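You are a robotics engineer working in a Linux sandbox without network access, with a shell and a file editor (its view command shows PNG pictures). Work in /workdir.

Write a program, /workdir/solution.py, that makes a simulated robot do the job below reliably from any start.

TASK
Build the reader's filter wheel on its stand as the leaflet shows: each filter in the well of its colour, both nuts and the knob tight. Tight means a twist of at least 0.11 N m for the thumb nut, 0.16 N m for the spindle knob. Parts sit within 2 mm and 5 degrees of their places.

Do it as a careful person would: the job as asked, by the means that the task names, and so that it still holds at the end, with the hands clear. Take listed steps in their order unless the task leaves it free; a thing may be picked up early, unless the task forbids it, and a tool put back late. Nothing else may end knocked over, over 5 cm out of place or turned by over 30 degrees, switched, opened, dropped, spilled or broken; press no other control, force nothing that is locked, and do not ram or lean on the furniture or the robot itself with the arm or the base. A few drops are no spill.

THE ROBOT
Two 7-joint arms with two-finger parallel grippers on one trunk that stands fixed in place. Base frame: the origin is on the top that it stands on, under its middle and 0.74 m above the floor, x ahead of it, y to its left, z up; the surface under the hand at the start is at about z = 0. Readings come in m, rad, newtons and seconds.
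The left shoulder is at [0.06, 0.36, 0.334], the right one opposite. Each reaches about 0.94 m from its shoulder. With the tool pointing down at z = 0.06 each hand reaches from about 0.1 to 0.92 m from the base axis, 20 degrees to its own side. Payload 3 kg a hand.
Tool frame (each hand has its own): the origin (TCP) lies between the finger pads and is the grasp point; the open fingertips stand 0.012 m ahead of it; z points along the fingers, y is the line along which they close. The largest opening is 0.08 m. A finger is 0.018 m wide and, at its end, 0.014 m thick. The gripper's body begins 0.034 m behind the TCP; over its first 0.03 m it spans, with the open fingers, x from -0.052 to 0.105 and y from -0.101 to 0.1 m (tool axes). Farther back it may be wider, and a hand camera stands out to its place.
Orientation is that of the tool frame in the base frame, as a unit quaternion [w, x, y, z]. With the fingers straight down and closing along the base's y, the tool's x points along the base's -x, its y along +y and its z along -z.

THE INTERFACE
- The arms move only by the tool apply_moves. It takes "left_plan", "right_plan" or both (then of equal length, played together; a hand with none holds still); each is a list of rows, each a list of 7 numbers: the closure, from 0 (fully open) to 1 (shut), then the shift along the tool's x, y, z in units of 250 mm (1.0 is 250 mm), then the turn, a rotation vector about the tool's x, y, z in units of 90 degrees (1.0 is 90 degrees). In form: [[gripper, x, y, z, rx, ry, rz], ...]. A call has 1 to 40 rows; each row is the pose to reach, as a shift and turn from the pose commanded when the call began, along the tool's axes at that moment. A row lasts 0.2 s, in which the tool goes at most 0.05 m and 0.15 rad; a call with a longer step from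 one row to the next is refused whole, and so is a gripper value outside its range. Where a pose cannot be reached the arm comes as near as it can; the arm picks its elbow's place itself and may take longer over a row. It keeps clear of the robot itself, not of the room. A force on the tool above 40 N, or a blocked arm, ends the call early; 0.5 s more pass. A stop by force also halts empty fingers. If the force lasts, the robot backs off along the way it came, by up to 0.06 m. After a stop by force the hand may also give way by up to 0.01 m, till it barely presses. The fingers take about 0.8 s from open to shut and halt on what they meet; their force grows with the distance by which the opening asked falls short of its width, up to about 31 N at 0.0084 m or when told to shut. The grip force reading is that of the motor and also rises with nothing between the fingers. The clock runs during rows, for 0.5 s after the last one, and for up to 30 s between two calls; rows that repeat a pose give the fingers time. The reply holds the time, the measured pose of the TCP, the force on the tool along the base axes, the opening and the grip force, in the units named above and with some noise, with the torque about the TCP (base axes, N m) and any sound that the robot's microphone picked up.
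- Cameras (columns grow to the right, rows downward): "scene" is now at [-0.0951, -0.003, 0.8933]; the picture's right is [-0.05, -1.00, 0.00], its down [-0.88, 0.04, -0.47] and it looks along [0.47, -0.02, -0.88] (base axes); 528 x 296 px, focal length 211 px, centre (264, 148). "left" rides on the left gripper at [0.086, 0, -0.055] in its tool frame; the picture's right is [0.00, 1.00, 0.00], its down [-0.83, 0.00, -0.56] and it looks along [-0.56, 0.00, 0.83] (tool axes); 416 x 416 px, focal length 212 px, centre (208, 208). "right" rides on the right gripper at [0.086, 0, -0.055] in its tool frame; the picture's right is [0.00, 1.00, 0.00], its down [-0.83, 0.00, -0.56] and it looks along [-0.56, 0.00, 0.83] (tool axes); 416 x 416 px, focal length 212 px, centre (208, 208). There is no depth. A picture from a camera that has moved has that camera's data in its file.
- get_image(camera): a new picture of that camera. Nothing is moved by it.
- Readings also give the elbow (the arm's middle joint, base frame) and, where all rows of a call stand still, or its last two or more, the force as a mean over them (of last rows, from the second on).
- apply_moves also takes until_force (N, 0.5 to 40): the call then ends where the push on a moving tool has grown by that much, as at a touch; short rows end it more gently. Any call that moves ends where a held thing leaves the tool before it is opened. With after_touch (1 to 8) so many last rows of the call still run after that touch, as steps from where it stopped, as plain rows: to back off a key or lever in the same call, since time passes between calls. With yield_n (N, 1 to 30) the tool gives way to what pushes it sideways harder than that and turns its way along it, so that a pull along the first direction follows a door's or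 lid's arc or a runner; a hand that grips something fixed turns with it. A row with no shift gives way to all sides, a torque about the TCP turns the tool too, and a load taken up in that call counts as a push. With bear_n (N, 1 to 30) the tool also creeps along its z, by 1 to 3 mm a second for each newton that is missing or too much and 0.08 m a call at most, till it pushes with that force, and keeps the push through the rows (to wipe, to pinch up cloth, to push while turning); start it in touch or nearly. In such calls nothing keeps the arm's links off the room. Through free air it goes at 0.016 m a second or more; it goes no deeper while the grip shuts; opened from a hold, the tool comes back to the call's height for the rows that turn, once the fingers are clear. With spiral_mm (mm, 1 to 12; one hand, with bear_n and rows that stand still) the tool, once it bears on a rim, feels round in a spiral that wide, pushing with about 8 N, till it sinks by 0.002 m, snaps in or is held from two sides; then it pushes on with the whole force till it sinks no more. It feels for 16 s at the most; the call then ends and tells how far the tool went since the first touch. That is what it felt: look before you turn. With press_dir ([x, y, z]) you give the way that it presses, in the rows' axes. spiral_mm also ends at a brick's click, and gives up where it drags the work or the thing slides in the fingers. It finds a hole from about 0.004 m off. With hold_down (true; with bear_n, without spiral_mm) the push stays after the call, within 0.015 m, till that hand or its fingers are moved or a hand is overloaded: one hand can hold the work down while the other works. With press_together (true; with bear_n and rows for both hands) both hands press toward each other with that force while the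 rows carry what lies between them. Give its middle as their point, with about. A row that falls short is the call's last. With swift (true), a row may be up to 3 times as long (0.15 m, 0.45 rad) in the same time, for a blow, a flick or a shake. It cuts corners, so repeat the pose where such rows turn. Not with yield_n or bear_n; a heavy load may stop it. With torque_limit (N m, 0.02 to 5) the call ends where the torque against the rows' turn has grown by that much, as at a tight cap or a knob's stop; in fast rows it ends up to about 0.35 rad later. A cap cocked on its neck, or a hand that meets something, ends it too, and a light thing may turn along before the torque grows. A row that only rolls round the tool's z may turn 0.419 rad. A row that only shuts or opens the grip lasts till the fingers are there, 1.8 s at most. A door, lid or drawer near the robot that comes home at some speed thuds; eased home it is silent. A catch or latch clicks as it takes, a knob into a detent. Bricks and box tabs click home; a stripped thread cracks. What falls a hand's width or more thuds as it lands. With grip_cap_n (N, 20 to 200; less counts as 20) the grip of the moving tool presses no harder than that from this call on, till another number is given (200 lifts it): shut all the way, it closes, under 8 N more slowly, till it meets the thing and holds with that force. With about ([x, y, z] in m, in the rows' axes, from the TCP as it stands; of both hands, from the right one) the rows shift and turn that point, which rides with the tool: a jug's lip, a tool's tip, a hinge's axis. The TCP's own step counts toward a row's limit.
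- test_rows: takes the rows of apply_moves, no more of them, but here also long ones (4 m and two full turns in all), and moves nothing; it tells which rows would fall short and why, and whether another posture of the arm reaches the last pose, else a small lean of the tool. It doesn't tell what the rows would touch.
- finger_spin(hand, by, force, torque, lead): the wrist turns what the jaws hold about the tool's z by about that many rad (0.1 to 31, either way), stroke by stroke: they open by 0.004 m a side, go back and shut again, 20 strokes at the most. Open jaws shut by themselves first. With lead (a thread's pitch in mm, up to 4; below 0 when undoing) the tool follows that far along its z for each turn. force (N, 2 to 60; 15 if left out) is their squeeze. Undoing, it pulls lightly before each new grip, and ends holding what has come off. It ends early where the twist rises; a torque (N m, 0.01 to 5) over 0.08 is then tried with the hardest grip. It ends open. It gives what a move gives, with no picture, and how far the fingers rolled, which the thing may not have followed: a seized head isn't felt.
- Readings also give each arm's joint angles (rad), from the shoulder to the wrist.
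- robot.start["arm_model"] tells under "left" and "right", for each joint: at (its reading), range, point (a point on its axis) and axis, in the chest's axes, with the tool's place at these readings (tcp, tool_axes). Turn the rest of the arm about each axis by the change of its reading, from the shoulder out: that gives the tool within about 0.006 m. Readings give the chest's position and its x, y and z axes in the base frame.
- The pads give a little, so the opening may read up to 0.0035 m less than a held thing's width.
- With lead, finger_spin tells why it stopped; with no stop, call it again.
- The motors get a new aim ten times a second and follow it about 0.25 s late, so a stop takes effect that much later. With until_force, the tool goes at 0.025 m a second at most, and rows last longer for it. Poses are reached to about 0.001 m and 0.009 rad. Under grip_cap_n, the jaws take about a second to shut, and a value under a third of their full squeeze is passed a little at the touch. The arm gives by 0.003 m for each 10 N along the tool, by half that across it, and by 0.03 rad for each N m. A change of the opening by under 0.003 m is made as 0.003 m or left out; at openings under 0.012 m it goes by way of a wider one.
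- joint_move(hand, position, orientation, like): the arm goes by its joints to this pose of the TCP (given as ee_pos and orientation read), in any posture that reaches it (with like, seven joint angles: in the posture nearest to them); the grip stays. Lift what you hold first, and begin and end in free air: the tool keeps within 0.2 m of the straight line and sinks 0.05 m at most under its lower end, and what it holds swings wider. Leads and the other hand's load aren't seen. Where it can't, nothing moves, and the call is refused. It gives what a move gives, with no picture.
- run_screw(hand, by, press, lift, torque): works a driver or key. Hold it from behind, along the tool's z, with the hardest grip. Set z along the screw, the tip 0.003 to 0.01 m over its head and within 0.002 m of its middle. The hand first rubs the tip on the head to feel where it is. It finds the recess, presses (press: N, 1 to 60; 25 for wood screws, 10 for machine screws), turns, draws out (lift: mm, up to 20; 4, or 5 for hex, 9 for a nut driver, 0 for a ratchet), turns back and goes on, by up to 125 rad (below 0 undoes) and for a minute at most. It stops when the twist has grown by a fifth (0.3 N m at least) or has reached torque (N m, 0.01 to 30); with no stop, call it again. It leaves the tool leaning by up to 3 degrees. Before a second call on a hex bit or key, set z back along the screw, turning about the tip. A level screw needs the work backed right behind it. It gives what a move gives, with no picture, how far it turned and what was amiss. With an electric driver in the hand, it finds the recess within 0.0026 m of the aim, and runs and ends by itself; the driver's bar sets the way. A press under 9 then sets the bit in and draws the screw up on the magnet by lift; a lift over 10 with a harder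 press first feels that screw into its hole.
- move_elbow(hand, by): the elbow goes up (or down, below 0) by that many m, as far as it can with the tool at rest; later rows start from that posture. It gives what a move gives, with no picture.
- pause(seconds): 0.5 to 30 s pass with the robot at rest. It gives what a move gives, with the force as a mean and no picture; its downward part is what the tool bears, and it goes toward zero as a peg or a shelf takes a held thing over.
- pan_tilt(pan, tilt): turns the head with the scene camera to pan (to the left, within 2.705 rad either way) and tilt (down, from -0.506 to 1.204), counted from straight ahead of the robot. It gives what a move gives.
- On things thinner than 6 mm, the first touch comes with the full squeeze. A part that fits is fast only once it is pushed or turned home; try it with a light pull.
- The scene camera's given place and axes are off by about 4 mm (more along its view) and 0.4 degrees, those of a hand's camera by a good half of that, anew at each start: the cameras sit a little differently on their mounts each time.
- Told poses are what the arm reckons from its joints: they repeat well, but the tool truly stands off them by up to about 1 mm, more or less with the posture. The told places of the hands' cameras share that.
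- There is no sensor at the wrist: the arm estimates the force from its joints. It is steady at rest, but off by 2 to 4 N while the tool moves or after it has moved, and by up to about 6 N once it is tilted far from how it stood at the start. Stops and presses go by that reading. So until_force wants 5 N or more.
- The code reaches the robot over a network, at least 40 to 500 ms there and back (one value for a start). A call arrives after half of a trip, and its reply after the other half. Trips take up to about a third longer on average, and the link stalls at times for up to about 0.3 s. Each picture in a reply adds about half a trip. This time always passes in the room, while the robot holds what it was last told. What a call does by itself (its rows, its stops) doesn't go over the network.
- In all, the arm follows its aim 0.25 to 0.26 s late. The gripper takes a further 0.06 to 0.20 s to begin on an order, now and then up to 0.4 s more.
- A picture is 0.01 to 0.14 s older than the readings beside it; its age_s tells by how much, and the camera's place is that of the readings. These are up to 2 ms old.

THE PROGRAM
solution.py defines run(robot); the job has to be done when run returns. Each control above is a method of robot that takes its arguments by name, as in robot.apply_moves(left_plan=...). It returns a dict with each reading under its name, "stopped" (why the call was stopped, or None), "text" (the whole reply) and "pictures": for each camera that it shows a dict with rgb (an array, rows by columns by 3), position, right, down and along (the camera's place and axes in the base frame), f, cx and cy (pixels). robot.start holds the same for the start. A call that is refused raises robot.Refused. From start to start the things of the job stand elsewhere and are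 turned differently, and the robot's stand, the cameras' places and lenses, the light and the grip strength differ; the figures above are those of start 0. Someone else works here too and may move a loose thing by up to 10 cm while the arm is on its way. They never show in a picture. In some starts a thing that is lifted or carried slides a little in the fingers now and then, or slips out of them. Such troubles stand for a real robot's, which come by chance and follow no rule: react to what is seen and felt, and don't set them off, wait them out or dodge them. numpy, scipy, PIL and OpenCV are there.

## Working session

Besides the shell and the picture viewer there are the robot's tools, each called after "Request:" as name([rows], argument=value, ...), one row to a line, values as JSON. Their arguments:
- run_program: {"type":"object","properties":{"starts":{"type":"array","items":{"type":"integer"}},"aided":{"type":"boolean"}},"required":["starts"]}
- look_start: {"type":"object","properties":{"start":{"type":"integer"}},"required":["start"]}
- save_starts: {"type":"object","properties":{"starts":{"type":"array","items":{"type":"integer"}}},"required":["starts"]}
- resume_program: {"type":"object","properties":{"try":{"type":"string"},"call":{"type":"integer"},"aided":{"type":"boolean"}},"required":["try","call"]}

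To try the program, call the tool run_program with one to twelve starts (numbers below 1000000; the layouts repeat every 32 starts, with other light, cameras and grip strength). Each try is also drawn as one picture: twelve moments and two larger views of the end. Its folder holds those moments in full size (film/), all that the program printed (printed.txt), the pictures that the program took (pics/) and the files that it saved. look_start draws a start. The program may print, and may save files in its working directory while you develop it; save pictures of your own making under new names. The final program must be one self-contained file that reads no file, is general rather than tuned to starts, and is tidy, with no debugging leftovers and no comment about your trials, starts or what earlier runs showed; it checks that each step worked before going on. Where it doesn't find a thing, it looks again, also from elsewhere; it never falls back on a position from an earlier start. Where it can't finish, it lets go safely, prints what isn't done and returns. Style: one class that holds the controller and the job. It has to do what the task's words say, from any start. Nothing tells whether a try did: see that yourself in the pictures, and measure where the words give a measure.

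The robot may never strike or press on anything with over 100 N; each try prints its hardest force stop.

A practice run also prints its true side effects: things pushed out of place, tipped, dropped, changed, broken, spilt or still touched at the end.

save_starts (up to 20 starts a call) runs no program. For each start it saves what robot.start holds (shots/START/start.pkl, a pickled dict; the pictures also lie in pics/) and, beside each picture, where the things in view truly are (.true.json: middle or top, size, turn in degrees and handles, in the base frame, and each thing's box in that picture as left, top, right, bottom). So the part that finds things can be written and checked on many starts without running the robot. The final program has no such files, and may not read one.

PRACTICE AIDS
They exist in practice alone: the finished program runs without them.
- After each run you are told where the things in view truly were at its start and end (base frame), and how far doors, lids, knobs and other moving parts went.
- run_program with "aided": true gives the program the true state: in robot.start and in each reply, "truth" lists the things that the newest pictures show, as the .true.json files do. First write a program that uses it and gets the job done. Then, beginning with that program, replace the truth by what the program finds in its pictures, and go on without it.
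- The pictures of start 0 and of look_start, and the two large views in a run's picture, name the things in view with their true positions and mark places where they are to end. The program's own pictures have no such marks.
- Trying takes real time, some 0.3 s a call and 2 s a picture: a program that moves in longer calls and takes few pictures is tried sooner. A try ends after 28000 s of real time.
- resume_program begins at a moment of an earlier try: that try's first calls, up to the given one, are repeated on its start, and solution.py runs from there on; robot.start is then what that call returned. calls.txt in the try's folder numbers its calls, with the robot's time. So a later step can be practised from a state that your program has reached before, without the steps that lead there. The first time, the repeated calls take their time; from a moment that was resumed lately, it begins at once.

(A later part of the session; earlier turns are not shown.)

Request:
run_program(starts=[20,21,22,23,24,25,26,27,28,29,30,31])

```text
start 20: the program ran to its end; ended at 718 s after 390 calls; force stops 0; side effects: none; picture: runs/027_start20/film.png
truly, at the start (base frame, m): filter wheel middle [0.202, 0.167, 0.017], turned -172.0 degrees; optical filter middle [0.459, -0.045, 0.007], turned -61.0 degrees; optical filter middle [0.607, -0.297, 0.007], turned -114.0 degrees; optical filter middle [0.454, 0.032, 0.007], turned -71.0 degrees; optical filter middle [0.555, -0.307, 0.007], turned 149.0 degrees; optical filter middle [0.469, -0.364, 0.007], turned 168.0 degrees; optical filter middle [0.485, 0.127, 0.007], turned 27.0 degrees; retaining plate middle [0.24, 0.396, 0.008], turned -22.0 degrees; drive pulley middle [0.48, -0.168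, 0.007], turned 96.0 degrees; spindle knob middle [0.47, -0.464, 0.01], turned 79.0 degrees; leaflet middle [0.634, -0.005, 0.133], turned -90.0 degrees
truly, at the end (base frame, m): filter wheel middle [0.33, -0.005, 0.045], turned -91.0 degrees; optical filter middle [0.283, 0.015, 0.038], turned -40.0 degrees; optical filter middle [0.311, 0.043, 0.038], turned 142.0 degrees; optical filter middle [0.351, 0.042, 0.038], turned -62.0 degrees; optical filter middle [0.379, 0.014, 0.038], turned -64.0 degrees; optical filter middle [0.378, -0.025, 0.038], turned -160.0 degrees; optical filter middle [0.35, -0.053, 0.038], turned 140.0 degrees; optical filter middle [0.31, -0.053, 0.038], turned -125.0 degrees; optical filter middle [0.282, -0.024, 0.038], turned 48.0 degrees; retaining plate middle [0.331, -0.005, 0.053], turned -91.0 degrees; drive pulley middle [0.33, -0.005, 0.069], turned 95.0 degrees; thumb nut middle [0.331, 0.058, 0.055], turned -101.0 degrees; thumb nut middle [0.33, -0.068, 0.055], turned 41.0 degrees; spindle knob middle [0.33, -0.005, 0.086], turned -161.0 degrees; filter holder middle [0.305, -0.23, 0.004], turned -90.0 degrees
violet filter: it has to be taken again with an upright hand; trying again.
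retaining plate: it has to be taken again with an upright hand; trying again.
The filter wheel is built.

start 21: the program ran to its end; ended at 813 s after 415 calls; force stops 0; side effects: none; picture: runs/027_start21/film.png
truly, at the start (base frame, m): filter wheel middle [0.287, 0.198, 0.017], turned -89.0 degrees; optical filter middle [0.269, -0.378, 0.007], turned 54.0 degrees; optical filter middle [0.432, -0.226, 0.007], turned -103.0 degrees; optical filter middle [0.171, -0.098, 0.007], turned -48.0 degrees; optical filter middle [0.157, 0.104, 0.007], turned 147.0 degrees; optical filter middle [0.483, -0.202, 0.007], turned -99.0 degrees; optical filter middle [0.2, -0.262, 0.007], turned 108.0 degrees; optical filter middle [0.462, -0.115, 0.007], turned -99.0 degrees; retaining plate middle [0.415, 0.381, 0.008], turned 178.0 degrees; drive pulley middle [0.339, -0.406, 0.007], turned 46.0 degrees; thumb nut middle [0.48, 0.005, 0.007], turned 2.0 degrees; thumb nut middle [0.432, 0.116, 0.007], turned -153.0 degrees; spindle knob middle [0.603, -0.268, 0.01], turned -166.0 degrees; leaflet middle [0.634, -0.005, 0.133], turned -90.0 degrees
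truly, at the end (base frame, m): filter wheel middle [0.33, -0.005, 0.045], turned -90.0 degrees; optical filter middle [0.282, 0.015, 0.038], turned -43.0 degrees; optical filter middle [0.31, 0.043, 0.038], turned -73.0 degrees; optical filter middle [0.35, 0.043, 0.038], turned 50.0 degrees; optical filter middle [0.378, 0.015, 0.038], turned 110.0 degrees; optical filter middle [0.378, -0.025, 0.038], turned -46.0 degrees; optical filter middle [0.35, -0.053, 0.038], turned 160.0 degrees; optical filter middle [0.311, -0.053, 0.038], turned 114.0 degrees; optical filter middle [0.282, -0.025, 0.038], turned -46.0 degrees; retaining plate middle [0.33, -0.005, 0.053], turned 90.0 degrees; drive pulley middle [0.33, -0.005, 0.069], turned -83.0 degrees; thumb nut middle [0.33, 0.058, 0.055], turned -42.0 degrees; thumb nut middle [0.331, -0.068, 0.055], turned -168.0 degrees; spindle knob middle [0.33, -0.005, 0.086], turned 54.0 degrees; filter holder middle [0.305, -0.23, 0.004], turned -90.0 degrees
white filter: it has to be taken again with an upright hand; trying again.
drive pulley: it is not where it was; trying again.
spindle knob: it has to be taken again with an upright hand; trying again.
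spindle knob: it slipped out of the fingers; trying again.
The filter wheel is built.

start 22: the program ran to its end; ended at 818 s after 462 calls; force stops 0; side effects: none; picture: runs/027_start22/film.png
truly, at the start (base frame, m): filter wheel middle [0.427, 0.243, 0.017], turned 177.0 degrees; optical filter middle [0.443, -0.04, 0.007], turned -6.0 degrees; optical filter middle [0.459, 0.102, 0.007], turned 141.0 degrees; optical filter middle [0.419, -0.287, 0.007], turned 110.0 degrees; optical filter middle [0.628, -0.24, 0.007], turned 8.0 degrees; optical filter middle [0.49, -0.109, 0.007], turned 156.0 degrees; retaining plate middle [0.429, 0.509, 0.008], turned -1.0 degrees; drive pulley middle [0.148, -0.077, 0.007], turned 0.0 degrees; thumb nut middle [0.484, -0.003, 0.007], turned 106.0 degrees; spindle knob middle [0.565, -0.237, 0.01], turned -7.0 degrees; leaflet middle [0.628, 0.049, 0.133], turned -89.0 degrees; filter holder middle [0.305, -0.18, 0.004], turned -90.0 degrees
truly, at the end (base frame, m): filter wheel middle [0.33, 0.045, 0.045], turned -90.0 degrees; optical filter middle [0.282, 0.065, 0.038], turned -73.0 degrees; optical filter middle [0.31, 0.093, 0.038], turned -179.0 degrees; optical filter middle [0.35, 0.093, 0.038], turned 146.0 degrees; optical filter middle [0.378, 0.065, 0.038], turned 117.0 degrees; optical filter middle [0.378, 0.025, 0.038], turned -153.0 degrees; optical filter middle [0.35, -0.003, 0.038], turned -166.0 degrees; optical filter middle [0.31, -0.003, 0.038], turned 75.0 degrees; optical filter middle [0.282, 0.025, 0.038], turned 179.0 degrees; retaining plate middle [0.33, 0.045, 0.053], turned -90.0 degrees; drive pulley middle [0.33, 0.045, 0.069], turned 120.0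 degrees; thumb nut middle [0.33, -0.018, 0.055], turned 78.0 degrees; thumb nut middle [0.33, 0.108, 0.055], turned 124.0 degrees; spindle knob middle [0.33, 0.045, 0.086], turned 75.0 degrees; filter holder middle [0.305, -0.18, 0.004], turned -90.0 degrees
teal filter: it sits too high; trying again.
blue filter: it has to be taken again with an upright hand; trying again.
white filter: it does not go in; trying again.
orange filter: it has to be taken again with an upright hand; trying again.
yellow filter: it has to be taken again with an upright hand; trying again.
The filter wheel is built.

start 23: the program ran to its end; ended at 847 s after 437 calls; force stops 0; side effects: none; picture: runs/027_start23/film.png
truly, at the start (base frame, m): filter wheel middle [0.16, 0.107, 0.017], turned 55.0 degrees; optical filter middle [0.192, -0.113, 0.007], turned -87.0 degrees; optical filter middle [0.168, -0.051, 0.007], turned 94.0 degrees; optical filter middle [0.379, -0.376, 0.007], turned -129.0 degrees; optical filter middle [0.502, -0.358, 0.007], turned -114.0 degrees; optical filter middle [0.186, -0.326, 0.007], turned 0.0 degrees; optical filter middle [0.483, -0.128, 0.007], turned -149.0 degrees; optical filter middle [0.34, -0.436, 0.007], turned -11.0 degrees; optical filter middle [0.473, -0.027, 0.007], turned -25.0 degrees; retaining plate middle [0.411, 0.222, 0.008], turned 6.0 degrees; drive pulley middle [0.439, -0.207, 0.007], turned -132.0 degrees; thumb nut middle [0.56, -0.308, 0.007], turned -120.0 degrees; thumb nut middle [0.419, -0.318, 0.007], turned 13.0 degrees; leaflet middle [0.634, -0.055, 0.133], turned -90.0 degrees; filter holder middle [0.319, -0.292, 0.004], turned -95.0 degrees
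truly, at the end (base frame, m): filter wheel middle [0.33, -0.055, 0.045], turned -91.0 degrees; optical filter middle [0.283, -0.035, 0.038], turned 9.0 degrees; optical filter middle [0.311, -0.007, 0.038], turned 149.0 degrees; optical filter middle [0.351, -0.007, 0.038], turned -3.0 degrees; optical filter middle [0.378, -0.036, 0.038], turned -32.0 degrees; optical filter middle [0.378, -0.076, 0.038], turned 112.0 degrees; optical filter middle [0.35, -0.103, 0.038], turned -112.0 degrees; optical filter middle [0.31, -0.103, 0.038], turned 145.0 degrees; optical filter middle [0.282, -0.074, 0.038], turned -108.0 degrees; retaining plate middle [0.33, -0.055, 0.053], turned -90.0 degrees; drive pulley middle [0.33, -0.055, 0.069], turned -179.0 degrees; thumb nut middle [0.331, 0.008, 0.055], turned -16.0 degrees; thumb nut middle [0.329, -0.118, 0.055], turned 13.0 degrees; spindle knob middle [0.33, -0.055, 0.086], turned 140.0 degrees; filter holder middle [0.319, -0.292, 0.004], turned -95.0 degrees
blue filter: it has to be taken again with an upright hand; trying again.
violet filter: it is not where it was; trying again.
orange filter: it has to be taken again with an upright hand; trying again.
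green filter: it has to be taken again with an upright hand; trying again.
thumb nut 2: it has to be taken again with an upright hand; trying again.
spindle knob: it has to be taken again with an upright hand; trying again.
The filter wheel is built.

start 24: the program ran to its end; ended at 1595 s after 695 calls; force stops 1, the hardest at 40 N; side effects: none; picture: runs/027_start24/film.png
truly, at the start (base frame, m): filter wheel middle [0.271, 0.206, 0.017], turned -93.0 degrees; optical filter middle [0.315, -0.337, 0.007], turned -173.0 degrees; optical filter middle [0.384, -0.363, 0.007], turned 163.0 degrees; optical filter middle [0.15, -0.076, 0.007], turned 135.0 degrees; optical filter middle [0.119, 0.001, 0.007], turned -36.0 degrees; optical filter middle [0.187, -0.402, 0.007], turned 36.0 degrees; retaining plate middle [0.391, 0.414, 0.008], turned 42.0 degrees; drive pulley middle [0.455, -0.226, 0.007], turned 81.0 degrees; spindle knob middle [0.393, -0.096, 0.01], turned 178.0 degrees; leaflet middle [0.544, 0.074, 0.133], turned -95.0 degrees
truly, at the end (base frame, m): filter wheel middle [0.28, -0.005, 0.045], turned -89.0 degrees; optical filter middle [0.231, 0.014, 0.038], turned -97.0 degrees; optical filter middle [0.259, 0.043, 0.038], turned 167.0 degrees; optical filter middle [0.299, 0.044, 0.038], turned -121.0 degrees; optical filter middle [0.328, 0.017, 0.038], turned -158.0 degrees; optical filter middle [0.15, -0.076, 0.007], turned 135.0 degrees; optical filter middle [0.262, -0.053, 0.038], turned -131.0 degrees; optical filter middle [0.233, -0.026, 0.038], turned -75.0 degrees; retaining plate middle [0.391, 0.414, 0.008], turned 42.0 degrees; drive pulley middle [0.455, -0.226, 0.007], turned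 81.0 degrees; spindle knob middle [0.393, -0.096, 0.01], turned 178.0 degrees; leaflet middle [0.544, 0.074, 0.133], turned -95.0 degrees; filter holder middle [0.255, -0.23, 0.004], turned -90.0 degrees
violet filter: it has to be taken again with an upright hand; trying again.
red filter: it has to be taken again with an upright hand; trying again.
orange filter: it has to be taken again with an upright hand; trying again.
yellow filter: from nearby it is another part; trying again.
yellow filter: the yellow filter is nowhere to be seen; trying again.
yellow filter: the fingers did not get it; trying again.
yellow filter: the yellow filter is nowhere to be seen; trying again.
Stopped: the yellow filter is nowhere to be seen. Not done: yellow filter, green filter, retaining plate, thumb nut 1, thumb nut 2, drive pulley, spindle knob.

start 25: the program ran to its end; ended at 820 s after 415 calls; force stops 0; side effects: none; picture: runs/027_start25/film.png
truly, at the start (base frame, m): filter wheel middle [0.396, 0.35, 0.017], turned 112.0 degrees; optical filter middle [0.391, 0.014, 0.007], turned 115.0 degrees; optical filter middle [0.509, -0.1, 0.007], turned 78.0 degrees; optical filter middle [0.416, -0.172, 0.007], turned -24.0 degrees; retaining plate middle [0.411, 0.603, 0.008], turned 133.0 degrees; drive pulley middle [0.311, -0.216, 0.007], turned 99.0 degrees; thumb nut middle [0.47, 0.142, 0.007], turned 174.0 degrees; spindle knob middle [0.59, -0.205, 0.01], turned 173.0 degrees; leaflet middle [0.622, 0.168, 0.133], turned -88.0 degrees; filter holder middle [0.305, -0.08, 0.004], turned -90.0 degrees
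truly, at the end (base frame, m): filter wheel middle [0.33, 0.145, 0.045], turned -91.0 degrees; optical filter middle [0.282, 0.166, 0.038], turned 155.0 degrees; optical filter middle [0.311, 0.193, 0.038], turned 134.0 degrees; optical filter middle [0.351, 0.192, 0.038], turned -149.0 degrees; optical filter middle [0.378, 0.164, 0.038], turned -125.0 degrees; optical filter middle [0.378, 0.124, 0.038], turned -21.0 degrees; optical filter middle [0.349, 0.096, 0.038], turned 109.0 degrees; optical filter middle [0.309, 0.097, 0.038], turned 64.0 degrees; optical filter middle [0.281, 0.126, 0.038], turned -49.0 degrees; retaining plate middle [0.33, 0.145, 0.053], turned -91.0 degrees; drive pulley middle [0.33, 0.145, 0.069], turned 157.0 degrees; thumb nut middle [0.329, 0.082, 0.055], turned 110.0 degrees; thumb nut middle [0.331, 0.208, 0.055], turned -50.0 degrees; spindle knob middle [0.33, 0.145, 0.086], turned -155.0 degrees; leaflet middle [0.622, 0.168, 0.133], turned -88.0 degrees
teal filter: it does not go in; trying again.
white filter: it has to be taken again with an upright hand; trying again.
The filter wheel is built.

start 26: the program ran to its end; ended at 801 s after 403 calls; force stops 0; side effects: none; picture: runs/027_start26/film.png
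truly, at the start (base frame, m): filter wheel middle [0.412, 0.212, 0.017], turned 43.0 degrees; optical filter middle [0.507, -0.229, 0.007], turned 47.0 degrees; retaining plate middle [0.318, 0.463, 0.008], turned 170.0 degrees; drive pulley middle [0.384, -0.436, 0.007], turned 4.0 degrees; thumb nut middle [0.493, -0.064, 0.007], turned 28.0 degrees; leaflet middle [0.634, 0.045, 0.133], turned -90.0 degrees; filter holder middle [0.305, -0.18, 0.004], turned -88.0 degrees
truly, at the end (base frame, m): filter wheel middle [0.33, 0.045, 0.045], turned -90.0 degrees; optical filter middle [0.282, 0.065, 0.038], turned 56.0 degrees; optical filter middle [0.31, 0.093, 0.038], turned 30.0 degrees; optical filter middle [0.35, 0.093, 0.038], turned 34.0 degrees; optical filter middle [0.378, 0.065, 0.038], turned -77.0 degrees; optical filter middle [0.378, 0.025, 0.038], turned -103.0 degrees; optical filter middle [0.351, -0.003, 0.038], turned -83.0 degrees; optical filter middle [0.311, -0.003, 0.038], turned -178.0 degrees; optical filter middle [0.283, 0.025, 0.038], turned 158.0 degrees; retaining plate middle [0.33, 0.045, 0.053], turned 90.0 degrees; thumb nut middle [0.331, -0.018, 0.055], turned -26.0 degrees; thumb nut middle [0.33, 0.108, 0.055], turned 28.0 degrees; spindle knob middle [0.33, 0.045, 0.086], turned -126.0 degrees; filter holder middle [0.305, -0.18, 0.004], turned -88.0 degrees
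teal filter: it has to be taken again with an upright hand; trying again.
blue filter: it has to be taken again with an upright hand; trying again.
retaining plate: it has to be taken again with an upright hand; trying again.
The filter wheel is built.

start 27: the program ran to its end; ended at 1490 s after 646 calls; force stops 0; side effects: none; picture: runs/027_start27/film.png
truly, at the start (base frame, m): filter wheel middle [0.174, 0.184, 0.017], turned 18.0 degrees; optical filter middle [0.48, 0.039, 0.007], turned 88.0 degrees; optical filter middle [0.455, -0.175, 0.007], turned -31.0 degrees; optical filter middle [0.268, -0.424, 0.007], turned -81.0 degrees; optical filter middle [0.433, -0.485, 0.007], turned 13.0 degrees; optical filter middle [0.198, -0.171, 0.007], turned 85.0 degrees; optical filter middle [0.217, -0.241, 0.007], turned 93.0 degrees; optical filter middle [0.416, -0.229, 0.007], turned -137.0 degrees; optical filter middle [0.447, -0.015, 0.007], turned -7.0 degrees; retaining plate middle [0.416, 0.241, 0.008], turned 146.0 degrees; drive pulley middle [0.424, -0.294, 0.007], turned -178.0 degrees; thumb nut middle [0.371, -0.414, 0.007], turned -109.0 degrees; spindle knob middle [0.141, -0.253, 0.01], turned 110.0 degrees; leaflet middle [0.63, -0.059, 0.133], turned -90.0 degrees; filter holder middle [0.305, -0.28, 0.004], turned -90.0 degrees
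truly, at the end (base frame, m): filter wheel middle [0.33, -0.055, 0.045], turned -91.0 degrees; optical filter middle [0.283, -0.034, 0.038], turned 66.0 degrees; optical filter middle [0.311, -0.007, 0.038], turned 5.0 degrees; optical filter middle [0.351, -0.008, 0.038], turned 55.0 degrees; optical filter middle [0.378, -0.037, 0.038], turned 49.0 degrees; optical filter middle [0.378, -0.076, 0.038], turned 135.0 degrees; optical filter middle [0.349, -0.104, 0.038], turned 133.0 degrees; optical filter middle [0.309, -0.103, 0.038], turned -132.0 degrees; retaining plate middle [0.33, -0.055, 0.053], turned 88.0 degrees; drive pulley middle [0.33, -0.055, 0.069], turned -75.0 degrees; thumb nut middle [0.331, 0.008, 0.055], turned 111.0 degrees; thumb nut middle [0.329, -0.118, 0.055], turned -33.0 degrees; spindle knob middle [0.33, -0.055, 0.086], turned 73.0 degrees; filter holder middle [0.305, -0.28, 0.004], turned -90.0 degrees
blue filter: it has to be taken again with an upright hand; trying again.
orange filter: it does not go in; trying again.
orange filter: it slipped out of the fingers; trying again.
orange filter: it has to be taken again with an upright hand; trying again.
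orange filter: it has to be taken again with an upright hand; trying again.
orange filter: it slipped out of the fingers; trying again.
orange filter: from nearby it is another part; trying again.
orange filter: it slipped out of the fingers; trying again.
orange filter: it has to be taken again with an upright hand; trying again.
orange filter: it has to be taken again with an upright hand; trying again.
spindle knob: it has to be taken again with an upright hand; trying again.
The filter wheel is built.

start 28: the program ran to its end; ended at 811 s after 385 calls; force stops 0; side effects: none; picture: runs/027_start28/film.png
truly, at the start (base frame, m): filter wheel middle [0.17, 0.162, 0.017], turned 81.0 degrees; optical filter middle [0.462, -0.258, 0.007], turned -2.0 degrees; optical filter middle [0.476, -0.145, 0.007], turned -142.0 degrees; optical filter middle [0.416, -0.372, 0.007], turned 49.0 degrees; optical filter middle [0.183, -0.129, 0.007], turned -86.0 degrees; optical filter middle [0.191, -0.069, 0.007], turned -59.0 degrees; optical filter middle [0.421, -0.176, 0.007], turned -3.0 degrees; optical filter middle [0.473, -0.342, 0.007], turned 20.0 degrees; optical filter middle [0.216, -0.264, 0.007], turned 84.0 degrees; retaining plate middle [0.497, 0.302, 0.008], turned -34.0 degrees; drive pulley middle [0.125, -0.248, 0.007], turned -53.0 degrees; thumb nut middle [0.461, 0.003, 0.007], turned 71.0 degrees; spindle knob middle [0.528, -0.385, 0.01], turned 15.0 degrees; leaflet middle [0.614, -0.058, 0.133], turned -91.0 degrees; filter holder middle [0.305, -0.28, 0.004], turned -90.0 degrees
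truly, at the end (base frame, m): filter wheel middle [0.33, -0.055, 0.045], turned -91.0 degrees; optical filter middle [0.282, -0.035, 0.038], turned 52.0 degrees; optical filter middle [0.311, -0.007, 0.038], turned -90.0 degrees; optical filter middle [0.351, -0.007, 0.038], turned 85.0 degrees; optical filter middle [0.379, -0.036, 0.038], turned -49.0 degrees; optical filter middle [0.378, -0.076, 0.038], turned -67.0 degrees; optical filter middle [0.35, -0.104, 0.038], turned 33.0 degrees; optical filter middle [0.31, -0.103, 0.038], turned 27.0 degrees; optical filter middle [0.282, -0.074, 0.038], turned 136.0 degrees; retaining plate middle [0.33, -0.055, 0.053], turned -91.0 degrees; drive pulley middle [0.33, -0.055, 0.069], turned 7.0 degrees; thumb nut middle [0.331, 0.008, 0.055], turned 1.0 degrees; thumb nut middle [0.329, -0.118, 0.055], turned 70.0 degrees; spindle knob middle [0.33, -0.055, 0.086], turned 128.0 degrees; filter holder middle [0.305, -0.28, 0.004], turned -90.0 degrees
thumb nut 2: it has to be taken again with an upright hand; trying again.
drive pulley: it has to be taken again with an upright hand; trying again.
The filter wheel is built.

start 29: the program ran to its end; ended at 862 s after 464 calls; force stops 0; side effects: none; picture: runs/027_start29/film.png
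truly, at the start (base frame, m): filter wheel middle [0.258, 0.171, 0.017], turned 16.0 degrees; optical filter middle [0.486, -0.182, 0.007], turned 168.0 degrees; optical filter middle [0.471, -0.051, 0.007], turned 84.0 degrees; retaining plate middle [0.369, 0.402, 0.008], turned 171.0 degrees; drive pulley middle [0.477, -0.117, 0.007], turned -114.0 degrees; thumb nut middle [0.441, 0.042, 0.007], turned 71.0 degrees; spindle knob middle [0.17, -0.298, 0.01], turned -133.0 degrees; leaflet middle [0.634, -0.005, 0.133], turned -90.0 degrees
truly, at the end (base frame, m): filter wheel middle [0.33, -0.005, 0.045], turned -90.0 degrees; optical filter middle [0.282, 0.015, 0.038], turned 146.0 degrees; optical filter middle [0.31, 0.043, 0.038], turned -44.0 degrees; optical filter middle [0.35, 0.043, 0.038], turned 87.0 degrees; optical filter middle [0.378, 0.015, 0.038], turned -48.0 degrees; optical filter middle [0.378, -0.025, 0.038], turned -66.0 degrees; optical filter middle [0.35, -0.053, 0.038], turned 114.0 degrees; optical filter middle [0.282, -0.025, 0.038], turned -52.0 degrees; retaining plate middle [0.33, -0.005, 0.053], turned -90.0 degrees; drive pulley middle [0.33, -0.005, 0.069], turned -115.0 degrees; thumb nut middle [0.33, -0.068, 0.055], turned 6.0 degrees; thumb nut middle [0.33, 0.058, 0.055], turned 101.0 degrees; spindle knob middle [0.33, -0.005, 0.086], turned -70.0 degrees; filter holder middle [0.305, -0.23, 0.004], turned -90.0 degrees
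violet filter: it has to be taken again with an upright hand; trying again.
red filter: it has to be taken again with an upright hand; trying again.
green filter: it sits too high; trying again.
green filter: it does not go in; trying again.
spindle knob: it has to be taken again with an upright hand; trying again.
The filter wheel is built.

start 30: the program ran to its end; ended at 785 s after 371 calls; force stops 0; side effects: none; picture: runs/027_start30/film.png
truly, at the start (base frame, m): filter wheel middle [0.246, 0.205, 0.017], turned -147.0 degrees; optical filter middle [0.45, -0.013, 0.007], turned 150.0 degrees; optical filter middle [0.388, -0.427, 0.007], turned 71.0 degrees; optical filter middle [0.495, -0.318, 0.007], turned 102.0 degrees; optical filter middle [0.35, -0.164, 0.007], turned 78.0 degrees; optical filter middle [0.552, -0.4, 0.007], turned 130.0 degrees; retaining plate middle [0.499, 0.298, 0.008], turned -118.0 degrees; drive pulley middle [0.432, -0.205, 0.007], turned 9.0 degrees; thumb nut middle [0.443, 0.053, 0.007], turned 26.0 degrees; spindle knob middle [0.481, -0.122, 0.01], turned 85.0 degrees; leaflet middle [0.614, -0.067, 0.133], turned -90.0 degrees; filter holder middle [0.305, -0.28, 0.004], turned -90.0 degrees
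truly, at the end (base frame, m): filter wheel middle [0.33, -0.055, 0.045], turned -90.0 degrees; optical filter middle [0.283, -0.035, 0.038], turned 141.0 degrees; optical filter middle [0.31, -0.007, 0.038], turned 56.0 degrees; optical filter middle [0.35, -0.007, 0.038], turned 168.0 degrees; optical filter middle [0.378, -0.035, 0.038], turned 110.0 degrees; optical filter middle [0.378, -0.075, 0.038], turned 101.0 degrees; optical filter middle [0.35, -0.103, 0.038], turned 140.0 degrees; optical filter middle [0.31, -0.103, 0.038], turned 121.0 degrees; retaining plate middle [0.33, -0.055, 0.053], turned -90.0 degrees; drive pulley middle [0.33, -0.055, 0.069], turned 54.0 degrees; thumb nut middle [0.331, 0.008, 0.055], turned -5.0 degrees; thumb nut middle [0.33, -0.118, 0.055], turned 129.0 degrees; spindle knob middle [0.33, -0.055, 0.086], turned 84.0 degrees; filter holder middle [0.305, -0.28, 0.004], turned -90.0 degrees
yellow filter: it has to be taken again with an upright hand; trying again.
The filter wheel is built.

start 31: the program ran to its end; ended at 765 s after 383 calls; force stops 0; side effects: none; picture: runs/027_start31/film.png
truly, at the start (base frame, m): filter wheel middle [0.248, 0.12, 0.017], turned 103.0 degrees; optical filter middle [0.409, 0.097, 0.007], turned -127.0 degrees; optical filter middle [0.491, -0.156, 0.007], turned -129.0 degrees; optical filter middle [0.371, -0.414, 0.007], turned -40.0 degrees; optical filter middle [0.408, -0.276, 0.007], turned -111.0 degrees; optical filter middle [0.447, -0.399, 0.007], turned -180.0 degrees; optical filter middle [0.312, -0.171, 0.007], turned 27.0 degrees; retaining plate middle [0.481, 0.383, 0.008], turned -71.0 degrees; drive pulley middle [0.478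, -0.225, 0.007], turned -132.0 degrees; thumb nut middle [0.398, -0.166, 0.007], turned -100.0 degrees; spindle knob middle [0.482, -0.093, 0.01], turned -66.0 degrees; leaflet middle [0.629, 0.019, 0.133], turned -91.0 degrees; filter holder middle [0.305, -0.28, 0.004], turned -90.0 degrees
truly, at the end (base frame, m): filter wheel middle [0.33, -0.055, 0.045], turned -91.0 degrees; optical filter middle [0.282, -0.035, 0.038], turned -105.0 degrees; optical filter middle [0.311, -0.007, 0.038], turned -108.0 degrees; optical filter middle [0.351, -0.007, 0.038], turned -3.0 degrees; optical filter middle [0.379, -0.036, 0.038], turned -45.0 degrees; optical filter middle [0.378, -0.076, 0.038], turned 53.0 degrees; optical filter middle [0.35, -0.104, 0.038], turned -84.0 degrees; optical filter middle [0.31, -0.103, 0.038], turned 38.0 degrees; optical filter middle [0.282, -0.075, 0.038], turned -120.0 degrees; retaining plate middle [0.33, -0.055, 0.053], turned -90.0 degrees; thumb nut middle [0.33, -0.118, 0.055], turned -43.0 degrees; thumb nut middle [0.331, 0.008, 0.055], turned -166.0 degrees; spindle knob middle [0.33, -0.055, 0.086], turned -54.0 degrees; filter holder middle [0.305, -0.28, 0.004], turned -90.0 degrees
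red filter: it has to be taken again with an upright hand; trying again.
thumb nut 1: it is not where it was; trying again.
The filter wheel is built.
```

```bash
cd /workdir; md5sum solution.py; ls runs | tail -15; ls runs/027_start24; cat runs/027_start24/printed.txt | head -40
```

```text
c86bbd68a9e35edadbeb7c00210bfccf  solution.py
026_start41
026_start42
026_start47
027_start20
027_start21
027_start22
027_start23
027_start24
027_start25
027_start26
027_start27
027_start28
027_start29
027_start30
027_start31
calls.txt
film
film.png
pics
printed.txt
solution.py
violet filter: it has to be taken again with an upright hand; trying again.
red filter: it has to be taken again with an upright hand; trying again.
orange filter: it has to be taken again with an upright hand; trying again.
yellow filter: from nearby it is another part; trying again.
yellow filter: the yellow filter is nowhere to be seen; trying again.
yellow filter: the fingers did not get it; trying again.
yellow filter: the yellow filter is nowhere to be seen; trying again.
Stopped: the yellow filter is nowhere to be seen. Not done: yellow filter, green filter, retaining plate, thumb nut 1, thumb nut 2, drive pulley, spindle knob.
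```

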